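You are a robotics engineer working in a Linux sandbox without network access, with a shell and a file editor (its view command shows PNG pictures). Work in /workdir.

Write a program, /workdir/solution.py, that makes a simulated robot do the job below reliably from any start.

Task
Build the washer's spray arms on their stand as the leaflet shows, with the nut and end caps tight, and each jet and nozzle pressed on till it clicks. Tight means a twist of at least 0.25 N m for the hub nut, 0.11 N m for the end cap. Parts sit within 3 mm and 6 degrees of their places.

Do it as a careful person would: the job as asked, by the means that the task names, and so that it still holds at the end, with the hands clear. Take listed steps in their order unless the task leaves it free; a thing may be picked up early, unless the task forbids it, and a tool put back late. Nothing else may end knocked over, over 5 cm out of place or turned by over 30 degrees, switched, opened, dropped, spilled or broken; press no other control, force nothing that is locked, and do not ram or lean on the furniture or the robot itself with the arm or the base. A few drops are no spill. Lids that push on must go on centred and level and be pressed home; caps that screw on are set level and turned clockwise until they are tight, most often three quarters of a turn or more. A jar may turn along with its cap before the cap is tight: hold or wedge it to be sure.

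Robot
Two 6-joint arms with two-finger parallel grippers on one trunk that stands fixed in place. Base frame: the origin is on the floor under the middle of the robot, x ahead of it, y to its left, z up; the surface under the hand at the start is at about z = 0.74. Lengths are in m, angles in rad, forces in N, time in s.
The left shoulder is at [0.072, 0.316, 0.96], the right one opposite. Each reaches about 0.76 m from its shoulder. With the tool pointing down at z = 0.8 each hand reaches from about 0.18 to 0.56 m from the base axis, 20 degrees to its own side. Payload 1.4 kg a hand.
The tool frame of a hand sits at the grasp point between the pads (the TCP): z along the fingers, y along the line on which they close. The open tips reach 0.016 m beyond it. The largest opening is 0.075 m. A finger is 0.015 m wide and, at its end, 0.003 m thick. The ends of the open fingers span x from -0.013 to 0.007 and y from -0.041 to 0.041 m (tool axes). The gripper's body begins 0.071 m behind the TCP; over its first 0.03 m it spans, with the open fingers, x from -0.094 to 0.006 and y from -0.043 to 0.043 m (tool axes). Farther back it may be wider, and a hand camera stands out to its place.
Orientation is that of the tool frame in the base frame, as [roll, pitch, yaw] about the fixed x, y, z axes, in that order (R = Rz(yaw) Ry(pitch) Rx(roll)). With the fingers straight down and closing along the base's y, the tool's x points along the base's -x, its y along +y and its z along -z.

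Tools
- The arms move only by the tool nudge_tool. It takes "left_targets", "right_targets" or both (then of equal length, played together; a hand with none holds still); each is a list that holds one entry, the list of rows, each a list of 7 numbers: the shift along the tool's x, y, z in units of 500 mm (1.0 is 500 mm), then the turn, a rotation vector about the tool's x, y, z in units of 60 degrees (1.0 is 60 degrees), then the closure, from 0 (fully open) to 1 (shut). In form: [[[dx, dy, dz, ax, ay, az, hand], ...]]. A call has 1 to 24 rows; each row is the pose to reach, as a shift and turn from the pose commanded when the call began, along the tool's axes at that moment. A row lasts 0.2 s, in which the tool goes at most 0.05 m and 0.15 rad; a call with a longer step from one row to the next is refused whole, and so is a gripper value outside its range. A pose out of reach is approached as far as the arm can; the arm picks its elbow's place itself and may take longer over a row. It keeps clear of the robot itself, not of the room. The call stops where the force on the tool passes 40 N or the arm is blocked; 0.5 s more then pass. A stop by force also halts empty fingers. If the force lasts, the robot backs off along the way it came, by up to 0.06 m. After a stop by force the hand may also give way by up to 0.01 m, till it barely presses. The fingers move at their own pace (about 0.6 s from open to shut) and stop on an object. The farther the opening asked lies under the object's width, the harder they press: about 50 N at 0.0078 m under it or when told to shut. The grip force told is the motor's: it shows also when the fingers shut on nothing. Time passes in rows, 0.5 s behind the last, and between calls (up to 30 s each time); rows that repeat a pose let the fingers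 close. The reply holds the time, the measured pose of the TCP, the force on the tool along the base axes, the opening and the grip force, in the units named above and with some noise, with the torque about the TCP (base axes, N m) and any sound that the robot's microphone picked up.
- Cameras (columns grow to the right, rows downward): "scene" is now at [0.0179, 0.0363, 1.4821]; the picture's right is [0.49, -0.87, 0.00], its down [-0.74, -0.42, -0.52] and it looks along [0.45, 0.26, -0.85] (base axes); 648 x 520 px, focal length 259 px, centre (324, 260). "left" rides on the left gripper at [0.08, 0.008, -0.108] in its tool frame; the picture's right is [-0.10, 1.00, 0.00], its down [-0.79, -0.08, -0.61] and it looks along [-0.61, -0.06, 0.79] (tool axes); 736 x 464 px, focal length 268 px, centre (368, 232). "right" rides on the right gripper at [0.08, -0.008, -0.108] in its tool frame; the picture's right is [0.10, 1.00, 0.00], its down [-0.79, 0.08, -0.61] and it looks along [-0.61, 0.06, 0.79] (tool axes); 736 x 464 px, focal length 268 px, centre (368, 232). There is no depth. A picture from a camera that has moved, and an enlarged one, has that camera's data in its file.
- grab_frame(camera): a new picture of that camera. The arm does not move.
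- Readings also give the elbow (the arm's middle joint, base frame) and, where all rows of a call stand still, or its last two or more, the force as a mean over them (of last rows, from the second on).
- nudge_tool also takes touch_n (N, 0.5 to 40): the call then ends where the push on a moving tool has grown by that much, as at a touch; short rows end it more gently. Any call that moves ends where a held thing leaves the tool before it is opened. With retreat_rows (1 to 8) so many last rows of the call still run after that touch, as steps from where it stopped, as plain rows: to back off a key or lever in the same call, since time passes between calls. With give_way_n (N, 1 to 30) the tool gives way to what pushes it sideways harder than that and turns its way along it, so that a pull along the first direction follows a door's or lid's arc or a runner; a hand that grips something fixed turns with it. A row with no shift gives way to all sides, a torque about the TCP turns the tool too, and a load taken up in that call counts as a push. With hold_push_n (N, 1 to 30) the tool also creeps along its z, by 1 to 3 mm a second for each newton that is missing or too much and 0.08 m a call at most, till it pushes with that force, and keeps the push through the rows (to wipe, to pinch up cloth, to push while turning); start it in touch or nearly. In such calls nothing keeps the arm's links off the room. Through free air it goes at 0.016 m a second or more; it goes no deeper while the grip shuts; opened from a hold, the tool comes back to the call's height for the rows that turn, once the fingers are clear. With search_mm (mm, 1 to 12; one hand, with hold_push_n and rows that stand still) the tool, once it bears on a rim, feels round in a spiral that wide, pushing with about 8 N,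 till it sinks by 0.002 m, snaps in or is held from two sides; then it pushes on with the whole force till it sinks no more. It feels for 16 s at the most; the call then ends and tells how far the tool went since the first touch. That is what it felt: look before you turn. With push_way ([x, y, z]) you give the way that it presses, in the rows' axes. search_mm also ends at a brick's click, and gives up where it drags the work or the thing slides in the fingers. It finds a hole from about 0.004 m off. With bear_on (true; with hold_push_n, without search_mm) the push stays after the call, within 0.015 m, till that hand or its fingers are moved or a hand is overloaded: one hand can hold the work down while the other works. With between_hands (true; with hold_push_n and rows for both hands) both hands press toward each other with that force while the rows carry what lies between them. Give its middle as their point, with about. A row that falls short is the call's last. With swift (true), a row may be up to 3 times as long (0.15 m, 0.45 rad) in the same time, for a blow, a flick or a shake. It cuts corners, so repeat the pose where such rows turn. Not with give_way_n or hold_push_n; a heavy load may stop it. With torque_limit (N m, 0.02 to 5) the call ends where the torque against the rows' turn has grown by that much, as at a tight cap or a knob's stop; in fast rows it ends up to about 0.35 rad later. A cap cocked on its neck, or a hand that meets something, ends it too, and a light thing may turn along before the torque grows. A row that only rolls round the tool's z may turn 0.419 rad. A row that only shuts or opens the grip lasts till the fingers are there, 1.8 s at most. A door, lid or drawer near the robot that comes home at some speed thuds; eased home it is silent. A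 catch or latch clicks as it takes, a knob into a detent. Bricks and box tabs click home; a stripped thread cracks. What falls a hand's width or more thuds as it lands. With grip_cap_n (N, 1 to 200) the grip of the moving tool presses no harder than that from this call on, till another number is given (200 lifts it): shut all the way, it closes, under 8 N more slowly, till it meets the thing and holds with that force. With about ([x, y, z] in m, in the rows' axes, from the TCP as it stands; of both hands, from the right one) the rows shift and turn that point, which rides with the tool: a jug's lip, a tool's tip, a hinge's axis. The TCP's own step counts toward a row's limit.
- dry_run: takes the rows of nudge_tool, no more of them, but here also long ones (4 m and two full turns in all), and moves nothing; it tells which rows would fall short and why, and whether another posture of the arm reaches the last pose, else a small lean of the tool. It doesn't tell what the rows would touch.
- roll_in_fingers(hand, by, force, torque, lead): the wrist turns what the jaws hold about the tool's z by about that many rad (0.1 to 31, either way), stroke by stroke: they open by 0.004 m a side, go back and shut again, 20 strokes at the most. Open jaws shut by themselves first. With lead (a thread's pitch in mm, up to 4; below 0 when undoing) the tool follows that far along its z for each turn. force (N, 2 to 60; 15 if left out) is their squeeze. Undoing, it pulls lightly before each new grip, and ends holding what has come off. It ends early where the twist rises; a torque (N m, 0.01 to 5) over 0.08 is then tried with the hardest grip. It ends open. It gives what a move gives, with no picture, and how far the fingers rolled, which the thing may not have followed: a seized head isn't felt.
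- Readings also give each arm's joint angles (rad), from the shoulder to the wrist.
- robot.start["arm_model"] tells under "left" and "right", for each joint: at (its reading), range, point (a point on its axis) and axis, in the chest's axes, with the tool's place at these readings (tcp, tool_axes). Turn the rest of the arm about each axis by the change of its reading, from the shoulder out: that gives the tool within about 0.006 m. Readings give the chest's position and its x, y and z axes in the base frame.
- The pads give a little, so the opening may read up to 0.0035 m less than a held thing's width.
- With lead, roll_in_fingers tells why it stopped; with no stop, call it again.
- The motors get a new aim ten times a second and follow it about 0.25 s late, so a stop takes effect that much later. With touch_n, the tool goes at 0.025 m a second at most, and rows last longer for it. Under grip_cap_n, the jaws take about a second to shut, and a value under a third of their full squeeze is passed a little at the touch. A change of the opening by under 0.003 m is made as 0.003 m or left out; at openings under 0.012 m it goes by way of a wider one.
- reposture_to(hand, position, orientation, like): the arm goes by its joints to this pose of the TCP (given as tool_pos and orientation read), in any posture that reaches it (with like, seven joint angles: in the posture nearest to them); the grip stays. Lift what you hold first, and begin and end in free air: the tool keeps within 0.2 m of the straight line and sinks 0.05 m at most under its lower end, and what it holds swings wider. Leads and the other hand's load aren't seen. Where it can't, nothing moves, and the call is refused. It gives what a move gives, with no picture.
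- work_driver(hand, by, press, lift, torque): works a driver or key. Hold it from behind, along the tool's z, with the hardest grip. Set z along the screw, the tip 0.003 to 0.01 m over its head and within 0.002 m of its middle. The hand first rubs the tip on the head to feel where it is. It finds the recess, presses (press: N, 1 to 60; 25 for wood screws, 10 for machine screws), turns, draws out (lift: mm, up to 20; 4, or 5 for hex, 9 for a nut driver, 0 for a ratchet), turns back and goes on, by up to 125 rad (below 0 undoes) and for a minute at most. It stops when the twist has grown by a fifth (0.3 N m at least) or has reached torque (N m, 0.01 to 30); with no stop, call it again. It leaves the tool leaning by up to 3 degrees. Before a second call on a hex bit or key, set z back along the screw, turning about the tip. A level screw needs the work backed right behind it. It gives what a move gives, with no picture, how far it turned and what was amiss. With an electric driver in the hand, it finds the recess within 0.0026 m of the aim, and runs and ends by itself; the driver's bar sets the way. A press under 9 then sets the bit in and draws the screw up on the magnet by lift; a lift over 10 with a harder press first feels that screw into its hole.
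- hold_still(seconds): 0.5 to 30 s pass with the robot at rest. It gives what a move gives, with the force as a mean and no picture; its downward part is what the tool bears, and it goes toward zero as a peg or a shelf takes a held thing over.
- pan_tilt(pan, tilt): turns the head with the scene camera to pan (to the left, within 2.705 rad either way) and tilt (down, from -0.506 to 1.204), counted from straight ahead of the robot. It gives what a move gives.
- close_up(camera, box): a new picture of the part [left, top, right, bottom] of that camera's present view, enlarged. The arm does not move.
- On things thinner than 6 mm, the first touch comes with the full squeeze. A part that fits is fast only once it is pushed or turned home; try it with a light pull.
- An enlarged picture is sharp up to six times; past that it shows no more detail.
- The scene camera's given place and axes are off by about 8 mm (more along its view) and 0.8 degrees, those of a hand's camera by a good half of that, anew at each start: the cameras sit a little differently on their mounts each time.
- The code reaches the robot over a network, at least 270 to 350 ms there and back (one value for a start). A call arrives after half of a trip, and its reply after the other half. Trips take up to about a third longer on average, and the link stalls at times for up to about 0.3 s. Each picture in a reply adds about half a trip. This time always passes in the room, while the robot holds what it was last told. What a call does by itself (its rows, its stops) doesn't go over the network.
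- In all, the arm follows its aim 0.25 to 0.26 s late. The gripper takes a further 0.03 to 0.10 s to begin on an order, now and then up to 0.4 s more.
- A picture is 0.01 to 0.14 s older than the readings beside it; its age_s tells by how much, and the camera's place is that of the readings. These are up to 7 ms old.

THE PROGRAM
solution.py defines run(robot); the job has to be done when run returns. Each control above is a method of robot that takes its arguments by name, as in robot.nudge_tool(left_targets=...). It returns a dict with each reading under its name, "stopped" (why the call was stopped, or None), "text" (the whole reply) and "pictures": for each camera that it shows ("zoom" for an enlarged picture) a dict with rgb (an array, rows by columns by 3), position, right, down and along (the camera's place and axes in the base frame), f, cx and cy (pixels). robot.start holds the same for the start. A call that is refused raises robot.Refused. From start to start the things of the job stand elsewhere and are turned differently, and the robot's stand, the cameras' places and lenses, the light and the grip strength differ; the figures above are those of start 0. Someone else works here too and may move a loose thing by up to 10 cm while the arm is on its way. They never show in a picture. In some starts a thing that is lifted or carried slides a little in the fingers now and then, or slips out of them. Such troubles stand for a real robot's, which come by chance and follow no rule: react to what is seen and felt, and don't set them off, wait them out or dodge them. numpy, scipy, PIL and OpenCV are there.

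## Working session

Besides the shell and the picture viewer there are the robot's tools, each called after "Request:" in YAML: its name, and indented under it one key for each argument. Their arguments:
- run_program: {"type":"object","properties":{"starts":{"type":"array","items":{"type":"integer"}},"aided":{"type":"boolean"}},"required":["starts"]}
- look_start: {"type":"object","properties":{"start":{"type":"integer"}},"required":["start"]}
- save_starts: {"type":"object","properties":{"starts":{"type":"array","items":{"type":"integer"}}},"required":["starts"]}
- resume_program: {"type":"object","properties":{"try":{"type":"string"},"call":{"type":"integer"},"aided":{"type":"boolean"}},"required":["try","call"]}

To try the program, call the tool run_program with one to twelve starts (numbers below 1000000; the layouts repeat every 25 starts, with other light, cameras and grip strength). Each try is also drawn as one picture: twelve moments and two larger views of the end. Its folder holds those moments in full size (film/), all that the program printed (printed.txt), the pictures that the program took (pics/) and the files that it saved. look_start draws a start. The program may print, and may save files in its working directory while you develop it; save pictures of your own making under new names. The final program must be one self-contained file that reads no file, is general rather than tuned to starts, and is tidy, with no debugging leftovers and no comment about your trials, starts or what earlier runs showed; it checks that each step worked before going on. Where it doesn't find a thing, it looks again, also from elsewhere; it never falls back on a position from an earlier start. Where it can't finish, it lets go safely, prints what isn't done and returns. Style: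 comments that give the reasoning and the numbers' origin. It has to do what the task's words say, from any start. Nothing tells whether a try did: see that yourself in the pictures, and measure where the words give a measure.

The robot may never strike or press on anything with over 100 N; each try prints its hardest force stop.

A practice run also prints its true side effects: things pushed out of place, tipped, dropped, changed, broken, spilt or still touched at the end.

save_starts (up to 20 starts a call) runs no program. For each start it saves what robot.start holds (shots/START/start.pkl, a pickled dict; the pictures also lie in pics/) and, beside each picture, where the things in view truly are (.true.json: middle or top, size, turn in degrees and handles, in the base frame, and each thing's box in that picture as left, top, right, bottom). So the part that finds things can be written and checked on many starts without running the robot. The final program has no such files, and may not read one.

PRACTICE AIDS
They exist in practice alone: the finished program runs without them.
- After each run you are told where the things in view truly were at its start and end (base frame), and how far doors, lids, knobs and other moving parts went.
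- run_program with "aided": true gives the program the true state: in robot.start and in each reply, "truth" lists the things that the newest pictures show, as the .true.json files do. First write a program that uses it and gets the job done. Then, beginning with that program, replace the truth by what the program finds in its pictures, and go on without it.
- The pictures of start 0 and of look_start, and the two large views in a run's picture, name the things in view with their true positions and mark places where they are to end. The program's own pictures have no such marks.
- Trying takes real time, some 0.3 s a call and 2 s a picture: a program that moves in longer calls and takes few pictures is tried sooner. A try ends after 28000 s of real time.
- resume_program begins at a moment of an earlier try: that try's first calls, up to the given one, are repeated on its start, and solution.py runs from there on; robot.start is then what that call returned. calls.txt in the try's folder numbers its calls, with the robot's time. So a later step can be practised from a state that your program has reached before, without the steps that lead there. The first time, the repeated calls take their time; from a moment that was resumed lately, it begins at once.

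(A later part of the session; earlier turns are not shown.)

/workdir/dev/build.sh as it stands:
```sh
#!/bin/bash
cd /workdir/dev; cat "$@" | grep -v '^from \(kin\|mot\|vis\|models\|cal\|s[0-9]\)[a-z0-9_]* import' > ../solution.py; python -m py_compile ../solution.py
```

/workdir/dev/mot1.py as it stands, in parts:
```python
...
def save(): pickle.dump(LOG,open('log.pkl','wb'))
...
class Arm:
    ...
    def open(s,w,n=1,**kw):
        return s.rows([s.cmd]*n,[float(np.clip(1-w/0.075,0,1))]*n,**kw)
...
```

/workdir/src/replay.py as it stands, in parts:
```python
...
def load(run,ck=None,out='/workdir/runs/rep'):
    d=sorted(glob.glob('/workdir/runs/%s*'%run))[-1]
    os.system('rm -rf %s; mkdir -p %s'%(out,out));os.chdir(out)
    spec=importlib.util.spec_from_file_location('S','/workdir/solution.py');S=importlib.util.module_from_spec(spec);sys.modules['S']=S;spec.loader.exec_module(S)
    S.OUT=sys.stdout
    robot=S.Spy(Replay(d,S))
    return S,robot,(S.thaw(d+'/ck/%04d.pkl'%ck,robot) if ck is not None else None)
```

```bash
cd /workdir; cat src/harness.py src/x_truth.py src/y_e14.py src/y_s1.py src/build.sh
```

```text
import pickle,time,os,traceback
from PIL import Image
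np.set_printoptions(precision=4,suppress=True,linewidth=200,legacy='1.25')
OUT=open('out.txt','w');LOG=[];TRAILS=[];VIEWS=[];STATE={'n':0,'pics':0,'t':0}
def say(*a): print(*a,file=OUT,flush=True)
def mmdeg(x): return (np.asarray(x)*([1e3]*3+[57.3]*3)[:len(x)]).round(1)
def show(view,items,name,X=None,half=None,count=500):
    if X is not None: view=view.patch(X,half,half/200)
    im=np.clip(view.image,0,255).astype(np.uint8).copy()
    for k,(shape,T) in enumerate(items):
        for u in visible_edges(shape,T,view,count)[1]: im[int(round(u[1])),int(round(u[0]))]=[(255,0,255),(0,255,0),(255,255,0)][k%3]
    t='%d %s'%(STATE['n'],name);cv2.putText(im,t,(3,13),0,.42,(0,0,0),3);cv2.putText(im,t,(3,13),0,.42,(255,255,255),1)
    os.makedirs('dbg',exist_ok=True);STATE['pics']+=1
    Image.fromarray(im).save('dbg/%04d_%03d_%s.jpg'%(STATE['n'],STATE['pics'],name.replace(' ','_')),quality=92)
class Spy:
    def __init__(s,robot): s.robot=robot;s.start=robot.start;s.Refused=robot.Refused;s.truth=robot.start.get('truth')
    def __getattr__(s,name):
        def f(**kw):
            STATE['n']+=1
            try: r=getattr(s.robot,name)(**kw)
            except s.Refused as e: say('   [%d %s REFUSED]'%(STATE['n'],name),e);raise
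            STATE['t']=r.get('time_s',STATE['t'])
            if r.get('truth'): s.truth=r['truth']
            x=[l for l in r['text'].split('\n') if l and not l.startswith(('left_','right_','chest','head','time_s','left joints','right joints'))]
            if x and name not in('grab_frame','close_up'): say('   [%d %s %.0fs]'%(STATE['n'],name,STATE['t']),{k:v for k,v in kw.items() if 'targets' not in k and k not in('like','position','orientation')},x)
            LOG.append((STATE['n'],name,kw,{k:v for k,v in r.items() if k!='pictures'}))
            return r
        return f
    def __reduce__(s): return (dict,())
def checkpoint(job,name):
    say('=== checkpoint',name,'call',STATE['n'],'t',round(STATE['t']))
    os.makedirs('ck',exist_ok=True);import gzip;f=gzip.open('ck/%04d.pkl'%STATE['n'],'wb',1);pickle.dump((STATE['n'],flat(job,{})),f);f.close()
def dump(): pickle.dump(LOG,open('log.pkl','wb'));pickle.dump(TRAILS,open('trails.pkl','wb'))
def flat(o,memo):
    n=type(o).__name__
    if isinstance(o,Spy): return('@robot',)
    if n=='Kind': return('@kind',o.name)
    if n in CLASSES:
        if id(o) in memo: return('@ref',memo[id(o)])
        memo[id(o)]=k=len(memo);return('@obj',n,k,{a:flat(v,memo) for a,v in o.__dict__.items()})
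    if type(o) in(list,tuple): return type(o)(flat(v,memo) for v in o)
    if type(o) is dict: return{a:flat(v,memo) for a,v in o.items()}
    return o
def unflat(o,robot,memo):
    if type(o) is tuple and o and isinstance(o[0],str) and o[0][:1]=='@':
        if o[0]=='@robot': return robot
        if o[0]=='@kind': return [k for k in globals().values() if type(k).__name__=='Kind' and k.name==o[1]][0]
        if o[0]=='@ref': return memo[o[1]]
        x=memo[o[2]]=object.__new__(globals()[o[1]]);x.__dict__.update({a:unflat(v,robot,memo) for a,v in o[3].items()});return x
    if type(o) in(list,tuple): return type(o)(unflat(v,robot,memo) for v in o)
    if type(o) is dict: return{a:unflat(v,robot,memo) for a,v in o.items()}
    return o
CLASSES=('Job','Arm','Part','Seat','Bench','Head')
def thaw(path,robot):
    import gzip
    n,x=pickle.load(gzip.open(path));STATE['n']=n;return unflat(x,robot,{})
def keep(view,name,**what):
    os.makedirs('views',exist_ok=True);STATE['pics']+=1
    pickle.dump(dict(image=cv2.imencode('.png',np.clip(view.image+.5,0,255).astype(np.uint8))[1],f=view.f,centre=view.centre,T=view.T,**flat(what,{})),open('views/%04d_%s.pkl'%(STATE['n'],name.replace(' ','_')),'wb'))

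from h_bench import *
NAMES={'bearing ring':RING,'wash arm':WASH_ARM,'arm spacer':SPACER,'rinse arm':RINSE_ARM,'thrust washer':WASHER,'hub nut':NUT,'end cap':CAP,'wash jet':JET,'rinse nozzle':NOZZLE,'arm stand':STAND}
def true_pose_of(t,head=0.):
    K=NAMES[t['name']];tilt=t['tilt']*DEG
    R=rz(t['yaw']*DEG)@(ry(tilt) if K.round else rx(tilt))
    if K is STAND: return pose(R,[*t['centre'][:2],TABLE])
    return resting(K,R,np.array(t['centre']),t['foot_top_z'][0])
def bench_from_truth(truth):
    parts=[Part(NAMES[t['name']],true_pose_of(t)) for t in truth if t['name']!='arm stand']
    stand=[true_pose_of(t) for t in truth if t['name']=='arm stand'][0]
    w=[t for t in truth if t['name']=='thrust washer'][0]['centre'];R=np.eye(3)
    if abs(w[0]-.505)>.02: R=rz(np.pi/4)
    B=pose(R,[w[0],w[1],TABLE])@pose(p=[-.505,.36,0])   # gap's middle at y=0
    x,y=np.meshgrid(*[CORNER[i]+CELL*np.arange(CELLS[i]) for i in(0,1)],indexing='ij')
    L=apply(inv(B),np.stack([x,y,0*x],-1).reshape(-1,3)).reshape(x.shape+(3,));u,v=L[...,0],L[...,1]
    F=np.full(CELLS,TABLE,np.float32)
    F[abs(v)>.6]=TABLE+.002
    F[(abs(u-.545)<.18)&(abs(abs(v)-.305)<.11)]=.748
    F[(u>.745)&(u<.9)&(abs(v)<.21)]=1.05
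    F[(x<PLATFORM[0])&(abs(y)<PLATFORM[1])]=PLATFORM[2]
    return Bench(F,stand,parts)
from j_mount import *
class Job: pass
def fetch(job,seat):
    b=job.bench
    part=min(b.loose(seat.kind),key=lambda p:norm(p.middle-b.place_of(seat)[:3,3]))
    while 1:
        inspect(job.arms,b,part)
        arm,take,give,T=next_move(job.arms,b,part,seat)
        pick(arm,b,part,take)
        if T is None: return arm,part,give
        put(arm,b,give,T)
def about(X,a): return pose(rz(-a),X)@pose(p=-X)
def tr(robot,name): return [(t['centre'],t['yaw'],t['tilt'],t['foot_top_z']) for t in robot.truth if t['name']==name and t['centre'][2]>.79]
def tighten(job,seat,high):
    b=job.bench;part=seat.part;kind=part.kind
    X=apply(b.place_of(seat),[0,0,high+.005])
    room,goal,arm=max(((*turning_stance(a,X),a) for a in job.arms),key=lambda t:t[0]);say('TIGHTEN',arm.hand,room/DEG)
    arm.jaws(kind.width+.02)
    go(arm,raised(arm,goal,.045),b)
    T,off=see_mounted(arm,b,seat)
    goal=shift(goal,apply(T,[0,0,.005])-X);X=goal[:3,3].copy()
    arm.line(shift(goal,.02*UP),shift(goal,.002*UP))
    at=lambda w:say(w,mmdeg(diff(arm.T,goal)),'lag',((arm.aim-arm.q)/DEG).round(1),arm.reply[arm.hand+'_force'],arm.reply[arm.hand+'_torque'],arm.width)
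    room=min(room-.2,3.1);z=0;now=0
    for k in range(10):
        arm.follow([arm.angles(shift(about(X,a)@goal,z*UP)) for a in np.linspace(now,-room/2,int(abs(now+room/2)/.143)+2)[1:]])
        start=shift(about(X,-room/2)@goal,z*UP);arm.dip(start,TIP,1);arm.settle(start,TIP,1.5*MM,True);at('back')
        arm.jaws(0);at('shut')
        start=arm.T
        ok=arm.follow([arm.angles(shift(about(X,a)@start,-a*.0003*UP)) for a in np.linspace(0,room,int(room/.14)+2)[1:]],1,torque_limit=.25)
        at('turned');now=-room/2+(-diff(arm.T,start)[5])%(2*np.pi)
        view=arm.look(apply(arm.T,TIP),.09);show(view,[],'rolled');say(tr(job.robot,kind.name),tr(job.robot,'arm stand'))
        if not ok: break
        z+=-room*.0003
        arm.jaws(kind.width+.02)
    checkpoint(job,'stopped '+kind.name)
    for k in range(10):
        arm.strain(about(X,2.5*DEG)@arm.T);at('more')
        if k%3==0: arm.look(apply(arm.T,TIP),.09);say(tr(job.robot,kind.name))
    arm.relax();at('relaxed')
    arm.jaws(kind.width+.02);arm.line(raised(arm,arm.T,.04),rest=3)
    see_mounted(arm,b,seat);say(tr(job.robot,kind.name))
    checkpoint(job,'tight '+kind.name)
def run(robot):
    robot=Spy(robot)
    try:
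        job=thaw('/workdir/runs/022_start1/ck/0556.pkl',robot);b=job.bench
        for a in job.arms: a.friction=np.array([[1, 1.12, 1.15, 1, 1, 1], [1, 0.87, 0.82, 1, 1, 1]])*a.friction
        b.seats[13].part=None
        for i in (6,9):
            seat=b.seats[i]
            arm,part,give=fetch(job,seat)
            goal,carrier=line_up(arm,b,seat,give[0])
            job.now=(arm,part,give,goal,carrier,seat);checkpoint(job,'over '+seat.kind.name)
            def at(w):
                view=arm.look(apply(arm.T,TIP),.06);show(view,[],w)
                say(w,mmdeg(diff(arm.T@part.grip,goal@part.grip)),arm.reply[arm.hand+'_force'],arm.width,tr(robot,'end cap'),tr(robot,'wash jet'))
            h=arm.dip(goal,part.grip[:3,3]);at('sunk')
            if h>seat.depth-.0015: raise Trouble('on tip')
            if seat.kind is not CAP:
                say('clicked',press(arm));at('pressed')
            arm.relax();at('relaxed')
            let_go(arm,give[1],0.04);part.seat,seat.part=seat,part
            T,off=see_mounted(arm,b,seat,carrier)
            say(tr(robot,'wash jet'),tr(robot,'end cap'))
            checkpoint(job,seat.kind.name)
            if seat.kind is CAP: tighten(job,seat,off[2])
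    except Exception: say(traceback.format_exc());print(traceback.format_exc())
    finally: dump()
from j_mount import *
def run(robot):
    robot=Spy(robot)
    try:
        arms=[Arm(robot,h) for h in SIDES]
        F=np.full(CELLS,.865,np.float32);rel=Relief(F,[])
        for arm in arms: travel(arm,arm.true_pose(PARK*[arm.side,1,1,1,1,1],0),rel,rest=0)
        r=robot.grab_frame(camera='scene');whole=r['pictures']['scene'];truth=list(r['truth']);pics=[whole]
        w=[t for t in truth+robot.start['truth'] if t['name']=='thrust washer'][0]['centre'];R=np.eye(3)
        if abs(w[0]-.505)>.02: R=rz(np.pi/4)
        B=pose(R,[w[0],w[1],TABLE])@pose(p=[-.505,.36,0])
        view=View.of(whole,camera_pose(whole))
        for u in(.34,.64):
            for v in(-.42,0,.42):
                uv=view.project(apply(B,[[u+a,v+b,0] for a in(-.18,.18) for b in(-.24,.24)]))
                lo,hi=uv.min(0),uv.max(0);size=hi-lo
                r=robot.close_up(camera='scene',box=zoom_box(whole,(lo+hi)/2,max(size[1],size[0]*520/648)))
                pics.append(r['pictures']['zoom']);truth+=r['truth']
        u={}
        for t in truth: u[(t['name'],tuple(np.round(t['centre'],2)))]=t
        pickle.dump(dict(pics=pics,truth=list(u.values()),B=B),open('survey.pkl','wb'))
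    except Exception: say(traceback.format_exc());print(traceback.format_exc())
#!/bin/bash
cd /workdir/src; cat "$@" | grep -v '^from [a-z]_[a-z]* import \*' > ../solution.py; python -m py_compile ../solution.py
```

Request:
run_program:
  starts: [10,11,12,13,14,15,16,17,18,19]
  aided: true

```text
start 10: the program ran to its end; ended at 14 s after 11 calls; force stops 0; side effects: none; picture: runs/025_start10/film.png
truly, at the start (base frame, m): arm stand middle [0.463, 0.146, 0.802], turned 18.0 degrees; bearing ring middle [0.643, 0.547, 0.752], turned -105.0 degrees; wash arm middle [0.545, 0.39, 0.772], turned 0.0 degrees; arm spacer middle [0.729, -0.158, 0.755], turned -141.0 degrees; rinse arm middle [0.545, -0.07, 0.768], turned 0.0 degrees; thrust washer middle [0.505, -0.2, 0.76], turned -90.0 degrees; hub nut middle [0.343, -0.078, 0.75], turned -6.0 degrees; end cap middle [0.224, 0.411, 0.75], turned 1.0 degrees; end cap middle [0.475, 0.52, 0.757], turned -90.0 degrees; wash jet middle [0.253, 0.469, 0.749], turned -170.0 degrees; wash jet middle [0.47, 0.455, 0.757], turned -90.0 degrees; wash jet middle [0.53, 0.455, 0.757], turned -90.0 degrees; wash jet middle [0.567, 0.618, 0.749], turned 81.0 degrees; rinse nozzle middle [0.442, -0.026, 0.749], turned -173.0 degrees; rinse nozzle middle [0.492, -0.159, 0.757], turned -71.0 degrees; rinse nozzle middle [0.555, -0.153, 0.757], turned -168.0 degrees
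truly, at the end (base frame, m): arm stand middle [0.463, 0.146, 0.802], turned 18.0 degrees; bearing ring middle [0.643, 0.547, 0.752], turned -105.0 degrees; wash arm middle [0.545, 0.39, 0.772], turned 0.0 degrees; arm spacer middle [0.729, -0.158, 0.755], turned -141.0 degrees; rinse arm middle [0.545, -0.07, 0.768], turned 0.0 degrees; thrust washer middle [0.505, -0.2, 0.76], turned -90.0 degrees; hub nut middle [0.343, -0.078, 0.75], turned -6.0 degrees; end cap middle [0.224, 0.411, 0.75], turned 1.0 degrees; end cap middle [0.475, 0.52, 0.757], turned -90.0 degrees; wash jet middle [0.253, 0.469, 0.749], turned -170.0 degrees; wash jet middle [0.47, 0.455, 0.757], turned -90.0 degrees; wash jet middle [0.53, 0.455, 0.757], turned -90.0 degrees; wash jet middle [0.567, 0.618, 0.749], turned 81.0 degrees; rinse nozzle middle [0.442, -0.026, 0.749], turned -173.0 degrees; rinse nozzle middle [0.492, -0.159, 0.757], turned -71.0 degrees; rinse nozzle middle [0.555, -0.153, 0.757], turned -168.0 degrees

start 11: the program ran to its end; ended at 14 s after 11 calls; force stops 0; side effects: none; picture: runs/025_start11/film.png
truly, at the start (base frame, m): arm stand middle [0.498, 0.087, 0.802], turned -73.0 degrees; bearing ring middle [0.574, 0.472, 0.752], turned 135.0 degrees; wash arm middle [0.495, 0.289, 0.765], turned 171.0 degrees; arm spacer middle [0.585, -0.25, 0.757], turned 41.0 degrees; rinse arm middle [0.537, -0.115, 0.768], turned 1.0 degrees; thrust washer middle [0.5, -0.246, 0.76], turned -89.0 degrees; hub nut middle [0.398, -0.267, 0.758], turned 30.0 degrees; end cap middle [0.41, 0.47, 0.757], turned -90.0 degrees; end cap middle [0.437, 0.399, 0.757], turned -134.0 degrees; wash jet middle [0.281, 0.385, 0.749], turned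 -60.0 degrees; wash jet middle [0.571, 0.372, 0.757], turned 78.0 degrees; wash jet middle [0.513, 0.401, 0.757], turned -53.0 degrees; wash jet middle [0.646, 0.418, 0.757], turned 54.0 degrees; rinse nozzle middle [0.379, -0.135, 0.757], turned 176.0 degrees; rinse nozzle middle [0.511, -0.17, 0.757], turned 174.0 degrees; rinse nozzle middle [0.574, -0.166, 0.757], turned 115.0 degrees
truly, at the end (base frame, m): arm stand middle [0.498, 0.087, 0.802], turned -73.0 degrees; bearing ring middle [0.574, 0.472, 0.752], turned 135.0 degrees; wash arm middle [0.495, 0.289, 0.765], turned 171.0 degrees; arm spacer middle [0.585, -0.25, 0.757], turned 41.0 degrees; rinse arm middle [0.537, -0.115, 0.768], turned 1.0 degrees; thrust washer middle [0.5, -0.246, 0.76], turned -89.0 degrees; hub nut middle [0.398, -0.267, 0.758], turned 30.0 degrees; end cap middle [0.41, 0.47, 0.757], turned -90.0 degrees; end cap middle [0.437, 0.399, 0.757], turned -134.0 degrees; wash jet middle [0.281, 0.385, 0.749], turned -60.0 degrees; wash jet middle [0.571, 0.372, 0.757], turned 78.0 degrees; wash jet middle [0.513, 0.401, 0.757], turned -53.0 degrees; wash jet middle [0.646, 0.418, 0.757], turned 54.0 degrees; rinse nozzle middle [0.379, -0.135, 0.757], turned 176.0 degrees; rinse nozzle middle [0.511, -0.17, 0.757], turned 174.0 degrees; rinse nozzle middle [0.574, -0.166, 0.757], turned 115.0 degrees

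start 12: the program ran to its end; ended at 15 s after 11 calls; force stops 0; side effects: none; picture: runs/025_start12/film.png
truly, at the start (base frame, m): arm stand middle [0.526, -0.184, 0.802], turned -50.0 degrees; bearing ring middle [0.69, 0.235, 0.75], turned -53.0 degrees; wash arm middle [0.545, 0.04, 0.772], turned 0.0 degrees; arm spacer middle [0.63, -0.491, 0.757], turned 48.0 degrees; rinse arm middle [0.551, -0.379, 0.76], turned -179.0 degrees; thrust washer middle [0.505, -0.55, 0.76], turned -90.0 degrees; hub nut middle [0.453, -0.547, 0.758], turned -82.0 degrees; end cap middle [0.41, 0.17, 0.757], turned -90.0 degrees; end cap middle [0.475, 0.17, 0.757], turned -90.0 degrees; wash jet middle [0.333, 0.168, 0.749], turned 164.0 degrees; wash jet middle [0.47, 0.105, 0.757], turned -90.0 degrees; wash jet middle [0.53, 0.105, 0.757], turned -90.0 degrees; wash jet middle [0.634, 0.118, 0.757], turned 126.0 degrees; rinse nozzle middle [0.389, -0.551, 0.757], turned -74.0 degrees; rinse nozzle middle [0.47, -0.48, 0.757], turned -90.0 degrees; rinse nozzle middle [0.54, -0.451, 0.757], turned -115.0 degrees
truly, at the end (base frame, m): arm stand middle [0.526, -0.184, 0.802], turned -50.0 degrees; bearing ring middle [0.69, 0.235, 0.75], turned -53.0 degrees; wash arm middle [0.545, 0.04, 0.772], turned 0.0 degrees; arm spacer middle [0.63, -0.491, 0.757], turned 48.0 degrees; rinse arm middle [0.551, -0.379, 0.76], turned -179.0 degrees; thrust washer middle [0.505, -0.55, 0.76], turned -90.0 degrees; hub nut middle [0.453, -0.547, 0.758], turned -82.0 degrees; end cap middle [0.41, 0.17, 0.757], turned -90.0 degrees; end cap middle [0.475, 0.17, 0.757], turned -90.0 degrees; wash jet middle [0.333, 0.168, 0.749], turned 164.0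 degrees; wash jet middle [0.47, 0.105, 0.757], turned -90.0 degrees; wash jet middle [0.53, 0.105, 0.757], turned -90.0 degrees; wash jet middle [0.634, 0.118, 0.757], turned 126.0 degrees; rinse nozzle middle [0.54, -0.451, 0.757], turned -115.0 degrees; rinse nozzle middle [0.717, -0.423, 0.757], turned -39.0 degrees

start 13: the program ran to its end; ended at 14 s after 11 calls; force stops 0; side effects: none; picture: runs/025_start13/film.png
truly, at the start (base frame, m): arm stand middle [0.51, -0.185, 0.802], turned 125.0 degrees; bearing ring middle [0.546, 0.227, 0.752], turned 123.0 degrees; wash arm middle [0.545, 0.04, 0.772], turned 0.0 degrees; arm spacer middle [0.709, -0.524, 0.757], turned -9.0 degrees; rinse arm middle [0.545, -0.42, 0.768], turned 0.0 degrees; thrust washer middle [0.505, -0.55, 0.76], turned -90.0 degrees; hub nut middle [0.326, -0.535, 0.75], turned -149.0 degrees; end cap middle [0.41, 0.17, 0.757], turned -90.0 degrees; end cap middle [0.475, 0.17, 0.757], turned -90.0 degrees; wash jet middle [0.42, -0.034, 0.749], turned 54.0 degrees; wash jet middle [0.47, 0.105, 0.757], turned -90.0 degrees; wash jet middle [0.53, 0.105, 0.757], turned -90.0 degrees; wash jet middle [0.732, 0.144, 0.752], turned 152.0 degrees; rinse nozzle middle [0.496, -0.486, 0.757], turned -30.0 degrees; rinse nozzle middle [0.571, -0.508, 0.757], turned -20.0 degrees; rinse nozzle middle [0.697, -0.642, 0.749], turned 169.0 degrees
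truly, at the end (base frame, m): arm stand middle [0.51, -0.185, 0.802], turned 125.0 degrees; bearing ring middle [0.546, 0.227, 0.752], turned 123.0 degrees; wash arm middle [0.545, 0.04, 0.772], turned 0.0 degrees; arm spacer middle [0.709, -0.524, 0.757], turned -9.0 degrees; rinse arm middle [0.545, -0.42, 0.768], turned 0.0 degrees; thrust washer middle [0.505, -0.55, 0.76], turned -90.0 degrees; hub nut middle [0.326, -0.535, 0.75], turned -149.0 degrees; end cap middle [0.41, 0.17, 0.757], turned -90.0 degrees; end cap middle [0.475, 0.17, 0.757], turned -90.0 degrees; wash jet middle [0.42, -0.034, 0.749], turned 54.0 degrees; wash jet middle [0.47, 0.105, 0.757], turned -90.0 degrees; wash jet middle [0.53, 0.105, 0.757], turned -90.0 degrees; wash jet middle [0.732, 0.144, 0.752], turned 152.0 degrees; rinse nozzle middle [0.496, -0.486, 0.757], turned -30.0 degrees; rinse nozzle middle [0.571, -0.508, 0.757], turned -20.0 degrees; rinse nozzle middle [0.697, -0.642, 0.749], turned 169.0 degrees

start 14: the program ran to its end; ended at 14 s after 11 calls; force stops 0; side effects: none; picture: runs/025_start14/film.png
truly, at the start (base frame, m): arm stand middle [0.468, 0.1, 0.802], turned 0.0 degrees; bearing ring middle [0.648, 0.391, 0.752], turned -108.0 degrees; wash arm middle [0.545, 0.34, 0.772], turned 0.0 degrees; arm spacer middle [0.728, -0.248, 0.755], turned -82.0 degrees; rinse arm middle [0.545, -0.12, 0.768], turned 0.0 degrees; thrust washer middle [0.505, -0.25, 0.76], turned -90.0 degrees; hub nut middle [0.399, -0.223, 0.758], turned 43.0 degrees; end cap middle [0.41, 0.47, 0.757], turned -90.0 degrees; end cap middle [0.475, 0.47, 0.757], turned -90.0 degrees; wash jet middle [0.308, 0.324, 0.749], turned 5.0 degrees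; wash jet middle [0.48, 0.394, 0.757], turned 3.0 degrees; wash jet middle [0.53, 0.405, 0.757], turned -90.0 degrees; rinse nozzle middle [0.446, -0.167, 0.757], turned 97.0 degrees; rinse nozzle middle [0.475, -0.202, 0.757], turned -96.0 degrees; rinse nozzle middle [0.487, -0.167, 0.757], turned 98.0 degrees; rinse nozzle middle [0.641, -0.285, 0.757], turned 149.0 degrees
truly, at the end (base frame, m): arm stand middle [0.468, 0.1, 0.802], turned 0.0 degrees; bearing ring middle [0.648, 0.391, 0.752], turned -108.0 degrees; wash arm middle [0.545, 0.34, 0.772], turned 0.0 degrees; arm spacer middle [0.728, -0.248, 0.755], turned -82.0 degrees; rinse arm middle [0.545, -0.12, 0.768], turned 0.0 degrees; thrust washer middle [0.505, -0.25, 0.76], turned -90.0 degrees; hub nut middle [0.399, -0.223, 0.758], turned 43.0 degrees; end cap middle [0.41, 0.47, 0.757], turned -90.0 degrees; end cap middle [0.475, 0.47, 0.757], turned -90.0 degrees; wash jet middle [0.308, 0.324, 0.749], turned 5.0 degrees; wash jet middle [0.48, 0.394, 0.757], turned 3.0 degrees; wash jet middle [0.53, 0.405, 0.757], turned -90.0 degrees; wash jet middle [0.737, 0.506, 0.749], turned 90.0 degrees; rinse nozzle middle [0.446, -0.167, 0.757], turned 97.0 degrees; rinse nozzle middle [0.475, -0.202, 0.757], turned -96.0 degrees; rinse nozzle middle [0.487, -0.167, 0.757], turned 98.0 degrees

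start 15: the program ran to its end; ended at 14 s after 11 calls; force stops 0; side effects: none; picture: runs/025_start15/film.png
truly, at the start (base frame, m): arm stand middle [0.526, 0.137, 0.802], turned 37.0 degrees; bearing ring middle [0.664, 0.507, 0.752], turned -101.0 degrees; wash arm middle [0.545, 0.34, 0.772], turned 0.0 degrees; arm spacer middle [0.73, -0.2, 0.755], turned -115.0 degrees; rinse arm middle [0.545, -0.12, 0.768], turned 0.0 degrees; thrust washer middle [0.505, -0.25, 0.76], turned -90.0 degrees; hub nut middle [0.336, -0.245, 0.75], turned 94.0 degrees; end cap middle [0.41, 0.47, 0.757], turned -90.0 degrees; end cap middle [0.475, 0.47, 0.757], turned -90.0 degrees; wash jet middle [0.288, 0.443, 0.749], turned 29.0 degrees; wash jet middle [0.489, 0.398, 0.757], turned 68.0 degrees; wash jet middle [0.53, 0.405, 0.757], turned -90.0 degrees; wash jet middle [0.571, 0.488, 0.757], turned 15.0 degrees; rinse nozzle middle [0.394, -0.23, 0.757], turned 79.0 degrees; rinse nozzle middle [0.47, -0.18, 0.757], turned -90.0 degrees; rinse nozzle middle [0.507, -0.165, 0.757], turned 22.0 degrees
truly, at the end (base frame, m): arm stand middle [0.526, 0.137, 0.802], turned 37.0 degrees; bearing ring middle [0.664, 0.507, 0.752], turned -101.0 degrees; wash arm middle [0.545, 0.34, 0.772], turned 0.0 degrees; arm spacer middle [0.73, -0.2, 0.755], turned -115.0 degrees; rinse arm middle [0.545, -0.12, 0.768], turned 0.0 degrees; thrust washer middle [0.505, -0.25, 0.76], turned -90.0 degrees; hub nut middle [0.336, -0.245, 0.75], turned 94.0 degrees; end cap middle [0.41, 0.47, 0.757], turned -90.0 degrees; end cap middle [0.475, 0.47, 0.757], turned -90.0 degrees; wash jet middle [0.288, 0.443, 0.749], turned 29.0 degrees; wash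 jet middle [0.489, 0.398, 0.757], turned 68.0 degrees; wash jet middle [0.53, 0.405, 0.757], turned -90.0 degrees; wash jet middle [0.571, 0.488, 0.757], turned 15.0 degrees; rinse nozzle middle [0.394, -0.23, 0.757], turned 79.0 degrees; rinse nozzle middle [0.47, -0.18, 0.757], turned -90.0 degrees; rinse nozzle middle [0.507, -0.165, 0.757], turned 22.0 degrees

start 16: the program ran to its end; ended at 15 s after 11 calls; force stops 0; side effects: none; picture: runs/025_start16/film.png
truly, at the start (base frame, m): arm stand middle [0.552, 0.101, 0.802], turned 45.0 degrees; bearing ring middle [0.628, 0.51, 0.752], turned 31.0 degrees; wash arm middle [0.545, 0.34, 0.772], turned 0.0 degrees; arm spacer middle [0.481, -0.315, 0.755], turned -112.0 degrees; rinse arm middle [0.545, -0.12, 0.768], turned 0.0 degrees; thrust washer middle [0.505, -0.25, 0.76], turned -90.0 degrees; hub nut middle [0.357, -0.092, 0.753], turned 47.0 degrees; end cap middle [0.409, 0.496, 0.757], turned 89.0 degrees; end cap middle [0.475, 0.47, 0.757], turned -90.0 degrees; wash jet middle [0.371, 0.437, 0.757], turned 145.0 degrees; wash jet middle [0.47, 0.405, 0.757], turned -90.0 degrees; wash jet middle [0.53, 0.405, 0.757], turned -90.0 degrees; wash jet middle [0.486, 0.544, 0.749], turned -180.0 degrees; rinse nozzle middle [0.36, -0.28, 0.747], turned 91.0 degrees; rinse nozzle middle [0.47, -0.18, 0.757], turned -90.0 degrees; rinse nozzle middle [0.558, -0.201, 0.757], turned -136.0 degrees
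truly, at the end (base frame, m): arm stand middle [0.552, 0.101, 0.802], turned 45.0 degrees; bearing ring middle [0.628, 0.51, 0.752], turned 31.0 degrees; wash arm middle [0.545, 0.34, 0.772], turned 0.0 degrees; arm spacer middle [0.481, -0.315, 0.755], turned -112.0 degrees; rinse arm middle [0.545, -0.12, 0.768], turned 0.0 degrees; thrust washer middle [0.505, -0.25, 0.76], turned -90.0 degrees; hub nut middle [0.357, -0.092, 0.753], turned 47.0 degrees; end cap middle [0.409, 0.496, 0.757], turned 89.0 degrees; end cap middle [0.475, 0.47, 0.757], turned -90.0 degrees; wash jet middle [0.371, 0.437, 0.757], turned 145.0 degrees; wash jet middle [0.47, 0.405, 0.757], turned -90.0 degrees; wash jet middle [0.53, 0.405, 0.757], turned -90.0 degrees; wash jet middle [0.486, 0.544, 0.749], turned -180.0 degrees; rinse nozzle middle [0.36, -0.28, 0.747], turned 91.0 degrees; rinse nozzle middle [0.47, -0.18, 0.757], turned -90.0 degrees; rinse nozzle middle [0.558, -0.201, 0.757], turned -136.0 degrees

start 17: the program ran to its end; ended at 14 s after 11 calls; force stops 0; side effects: none; picture: runs/025_start17/film.png
truly, at the start (base frame, m): arm stand middle [0.542, 0.146, 0.802], turned -158.0 degrees; bearing ring middle [0.523, 0.532, 0.751], turned -99.0 degrees; wash arm middle [0.545, 0.34, 0.772], turned 0.0 degrees; arm spacer middle [0.729, -0.187, 0.755], turned -41.0 degrees; rinse arm middle [0.535, -0.087, 0.762], turned 26.0 degrees; thrust washer middle [0.505, -0.25, 0.76], turned -90.0 degrees; hub nut middle [0.341, -0.043, 0.75], turned 104.0 degrees; end cap middle [0.41, 0.47, 0.757], turned -90.0 degrees; end cap middle [0.475, 0.47, 0.757], turned -90.0 degrees; wash jet middle [0.41, 0.405, 0.757], turned -90.0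 degrees; wash jet middle [0.47, 0.405, 0.757], turned -90.0 degrees; wash jet middle [0.53, 0.405, 0.757], turned -90.0 degrees; wash jet middle [0.585, 0.495, 0.757], turned 125.0 degrees; rinse nozzle middle [0.463, -0.258, 0.757], turned -56.0 degrees; rinse nozzle middle [0.515, -0.212, 0.757], turned 85.0 degrees; rinse nozzle middle [0.564, -0.221, 0.757], turned -46.0 degrees
truly, at the end (base frame, m): arm stand middle [0.542, 0.146, 0.802], turned -158.0 degrees; bearing ring middle [0.523, 0.532, 0.751], turned -99.0 degrees; wash arm middle [0.545, 0.34, 0.772], turned 0.0 degrees; arm spacer middle [0.729, -0.187, 0.755], turned -41.0 degrees; rinse arm middle [0.535, -0.087, 0.762], turned 26.0 degrees; thrust washer middle [0.505, -0.25, 0.76], turned -90.0 degrees; hub nut middle [0.341, -0.043, 0.75], turned 104.0 degrees; end cap middle [0.41, 0.47, 0.757], turned -90.0 degrees; end cap middle [0.475, 0.47, 0.757], turned -90.0 degrees; wash jet middle [0.41, 0.405, 0.757], turned -90.0 degrees; wash jet middle [0.47, 0.405, 0.757], turned -90.0 degrees; wash jet middle [0.53, 0.405, 0.757], turned -90.0 degrees; wash jet middle [0.585, 0.495, 0.757], turned 125.0 degrees; rinse nozzle middle [0.463, -0.258, 0.757], turned -56.0 degrees; rinse nozzle middle [0.515, -0.212, 0.757], turned 85.0 degrees; rinse nozzle middle [0.564, -0.221, 0.757], turned -46.0 degrees

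start 18: the program ran to its end; ended at 15 s after 11 calls; force stops 0; side effects: none; picture: runs/025_start18/film.png
truly, at the start (base frame, m): arm stand middle [0.543, 0.085, 0.802], turned 55.0 degrees; bearing ring middle [0.558, 0.439, 0.752], turned 142.0 degrees; wash arm middle [0.545, 0.29, 0.772], turned 0.0 degrees; arm spacer middle [0.718, -0.273, 0.757], turned 147.0 degrees; rinse arm middle [0.545, -0.17, 0.768], turned 0.0 degrees; thrust washer middle [0.505, -0.3, 0.76], turned -90.0 degrees; hub nut middle [0.334, -0.291, 0.75], turned -50.0 degrees; end cap middle [0.382, 0.424, 0.757], turned -48.0 degrees; end cap middle [0.475, 0.42, 0.757], turned -90.0 degrees; wash jet middle [0.385, 0.353, 0.757], turned -60.0 degrees; wash jet middle [0.47, 0.355, 0.757], turned -90.0 degrees; wash jet middle [0.53, 0.355, 0.757], turned -90.0 degrees; wash jet middle [0.717, 0.352, 0.757], turned -98.0 degrees; rinse nozzle middle [0.398, -0.102, 0.749], turned 28.0 degrees; rinse nozzle middle [0.58, -0.241, 0.757], turned 122.0 degrees; rinse nozzle middle [0.545, -0.237, 0.757], turned -32.0 degrees
truly, at the end (base frame, m): arm stand middle [0.543, 0.085, 0.802], turned 55.0 degrees; bearing ring middle [0.558, 0.439, 0.752], turned 142.0 degrees; wash arm middle [0.545, 0.29, 0.772], turned 0.0 degrees; arm spacer middle [0.718, -0.273, 0.757], turned 147.0 degrees; rinse arm middle [0.545, -0.17, 0.768], turned 0.0 degrees; thrust washer middle [0.505, -0.3, 0.76], turned -90.0 degrees; hub nut middle [0.334, -0.291, 0.75], turned -50.0 degrees; end cap middle [0.382, 0.424, 0.757], turned -48.0 degrees; end cap middle [0.475, 0.42, 0.757], turned -90.0 degrees; wash jet middle [0.385, 0.353, 0.757], turned -60.0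 degrees; wash jet middle [0.47, 0.355, 0.757], turned -90.0 degrees; wash jet middle [0.53, 0.355, 0.757], turned -90.0 degrees; wash jet middle [0.717, 0.352, 0.757], turned -98.0 degrees; rinse nozzle middle [0.398, -0.102, 0.749], turned 28.0 degrees; rinse nozzle middle [0.58, -0.241, 0.757], turned 122.0 degrees; rinse nozzle middle [0.545, -0.237, 0.757], turned -32.0 degrees

start 19: the program ran to its end; ended at 14 s after 11 calls; force stops 0; side effects: none; picture: runs/025_start19/film.png
truly, at the start (base frame, m): arm stand middle [0.511, 0.15, 0.802], turned -140.0 degrees; bearing ring middle [0.561, 0.518, 0.752], turned -86.0 degrees; wash arm middle [0.545, 0.34, 0.772], turned 0.0 degrees; arm spacer middle [0.618, -0.31, 0.756], turned -100.0 degrees; rinse arm middle [0.545, -0.117, 0.768], turned -2.0 degrees; thrust washer middle [0.501, -0.246, 0.76], turned -92.0 degrees; hub nut middle [0.317, -0.113, 0.75], turned 6.0 degrees; end cap middle [0.248, 0.394, 0.75], turned -75.0 degrees; end cap middle [0.475, 0.47, 0.757], turned -90.0 degrees; wash jet middle [0.26, 0.279, 0.749], turned 106.0 degrees; wash jet middle [0.47, 0.405, 0.757], turned -90.0 degrees; wash jet middle [0.509, 0.407, 0.757], turned 169.0 degrees; wash jet middle [0.623, 0.502, 0.757], turned -132.0 degrees; rinse nozzle middle [0.376, -0.192, 0.757], turned 107.0 degrees; rinse nozzle middle [0.558, -0.186, 0.757], turned -171.0 degrees; rinse nozzle middle [0.528, -0.177, 0.757], turned -92.0 degrees
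truly, at the end (base frame, m): arm stand middle [0.511, 0.15, 0.802], turned -140.0 degrees; bearing ring middle [0.561, 0.518, 0.752], turned -86.0 degrees; wash arm middle [0.545, 0.34, 0.772], turned 0.0 degrees; arm spacer middle [0.618, -0.31, 0.756], turned -100.0 degrees; rinse arm middle [0.545, -0.117, 0.768], turned -2.0 degrees; thrust washer middle [0.501, -0.246, 0.76], turned -92.0 degrees; hub nut middle [0.317, -0.113, 0.75], turned 6.0 degrees; end cap middle [0.248, 0.394, 0.75], turned -75.0 degrees; end cap middle [0.475, 0.47, 0.757], turned -90.0 degrees; wash jet middle [0.26, 0.279, 0.749], turned 106.0 degrees; wash jet middle [0.47, 0.405, 0.757], turned -90.0 degrees; wash jet middle [0.509, 0.407, 0.757], turned 169.0 degrees; wash jet middle [0.623, 0.502, 0.757], turned -132.0 degrees; rinse nozzle middle [0.376, -0.192, 0.757], turned 107.0 degrees; rinse nozzle middle [0.558, -0.186, 0.757], turned -171.0 degrees; rinse nozzle middle [0.528, -0.177, 0.757], turned -92.0 degrees
```

```bash
cd /workdir/src; cat m.py dbg.py lay.py; cat > sv.py <<'EOF'
import pickle,glob,numpy as np
def survey(n):
    f=sorted(glob.glob('/workdir/runs/02[45]_start%d/survey.pkl'%n))[-1]
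    return pickle.load(open(f,'rb'))
EOF
python - <<'EOF'
import sys;sys.path.insert(0,'/workdir/src')
from sv import *
from PIL import Image
ims=[survey(n)['pics'][0]['rgb'] for n in (0,6,11,14)]
a=np.vstack([np.hstack(ims[:2]),np.hstack(ims[2:])])
Image.fromarray(np.uint8(a)).save('/workdir/pics/a.png')
s=survey(6)
ims=[p['rgb'] for p in s['pics'][1:]]
print([ (p['f'],np.shape(p['rgb'])) for p in s['pics']])
a=np.vstack([np.hstack(ims[:3][::-1]),np.hstack(ims[3:][::-1])][::-1])
Image.fromarray(np.uint8(a)).save('/workdir/pics/b.png')
EOF
```

```text
import sys,glob,os
from dbg import mont
# m.py run pattern[,pattern] cols scale
d=sys.argv[1];d='rep' if d=='rep' else d;d=sorted(glob.glob('/workdir/runs/%s*'%d))[-1] if d!='last' else sorted(glob.glob('/workdir/runs/[0-9]*'))[-1]
fs=sorted(set(sum([glob.glob(d+'/dbg/*'+p+'*') for p in sys.argv[2].split(',')],[])))
if len(sys.argv)>5: fs=eval('fs[%s]'%sys.argv[5])
print([os.path.basename(f) for f in fs]);mont(fs,cols=int(sys.argv[3]),scale=float(sys.argv[4]))
from c_parts import *
import pickle,sys,time,glob
from PIL import Image
np.set_printoptions(precision=4,suppress=True,linewidth=180,legacy='1.25')
def mont(ims,out='/workdir/pics/a.png',cols=2,scale=1.0):
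    ims=[Image.open(m) if isinstance(m,str) else Image.fromarray(np.clip(m,0,255).astype(np.uint8)) for m in ims]
    if scale!=1: ims=[m.resize((int(m.width*scale),int(m.height*scale)),Image.LANCZOS) for m in ims]
    w=max(m.width for m in ims);h=max(m.height for m in ims)
    W=Image.new('RGB',(w*cols,h*((len(ims)+cols-1)//cols)))
    for i,m in enumerate(ims): W.paste(m,((i%cols)*w,(i//cols)*h))
    W.save(out)
def draw(view,items,count=600,text=''):
    im=np.clip(view.image,0,255).astype(np.uint8).copy()
    for k,(shape,T) in enumerate(items):
        for u in visible_edges(shape,T,view,count)[1]: im[int(round(u[1])),int(round(u[0]))]=[(255,0,255),(0,255,0),(255,255,0)][k%3]
    if text: cv2.putText(im,text,(3,13),0,.42,(0,0,0),3);cv2.putText(im,text,(3,13),0,.42,(255,255,255),1)
    return im
def mmdeg(x): return (np.asarray(x)*([1e3]*3+[57.3]*3)[:len(x)]).round(1)
KINDS={'bearing ring':RING,'wash arm':WASH_ARM,'arm spacer':SPACER,'rinse arm':RINSE_ARM,'thrust washer':WASHER,'hub nut':NUT,'end cap':CAP,'wash jet':JET,'rinse nozzle':NOZZLE,'arm stand':STAND}
def loadview(f):
    d=pickle.load(open(f,'rb'));v=View(cv2.imdecode(d['image'],1).astype(np.float32),d['f'],d['centre'],d['T'])
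    for k in d:
        if type(d[k]) is tuple and d[k][:1]==('@kind',): d[k]=[K for K in KINDS.values() if K.name==d[k][1]][0]
    return v,d
import json,glob,numpy as np
def truth(n):
    out=[]
    for f in sorted(glob.glob(f'/workdir/shots/{n}/pics/*.true.json'),key=lambda f:'scene' not in f):
        d=json.load(open(f));d=d if isinstance(d,list) else d.get('things',d)
        for t in d:
            if not any(t['name']==o['name'] and t['centre']==o['centre'] for o in out): out.append(t)
    return out
if __name__=='__main__':
  for n in range(20):
    T=truth(n);s=''
    for t in T:
        if t['name'] in('arm stand','wash arm','rinse arm') or t['tilt']>3:
            s+=' | %s %s y%d t%d'%(t['name'].split()[0][:2]+t['name'].split()[1][:3],' '.join('%.3f'%c for c in t['centre']).replace('0.','.'),t['yaw'],t['tilt'])
    print(n,len(T),s)
[(325.0, (520, 648, 3)), (880.1, (520, 648, 3)), (960.1, (520, 648, 3)), (888.5, (520, 648, 3)), (1104.5, (520, 648, 3)), (1189.7, (520, 648, 3)), (1108.3, (520, 648, 3))]
```

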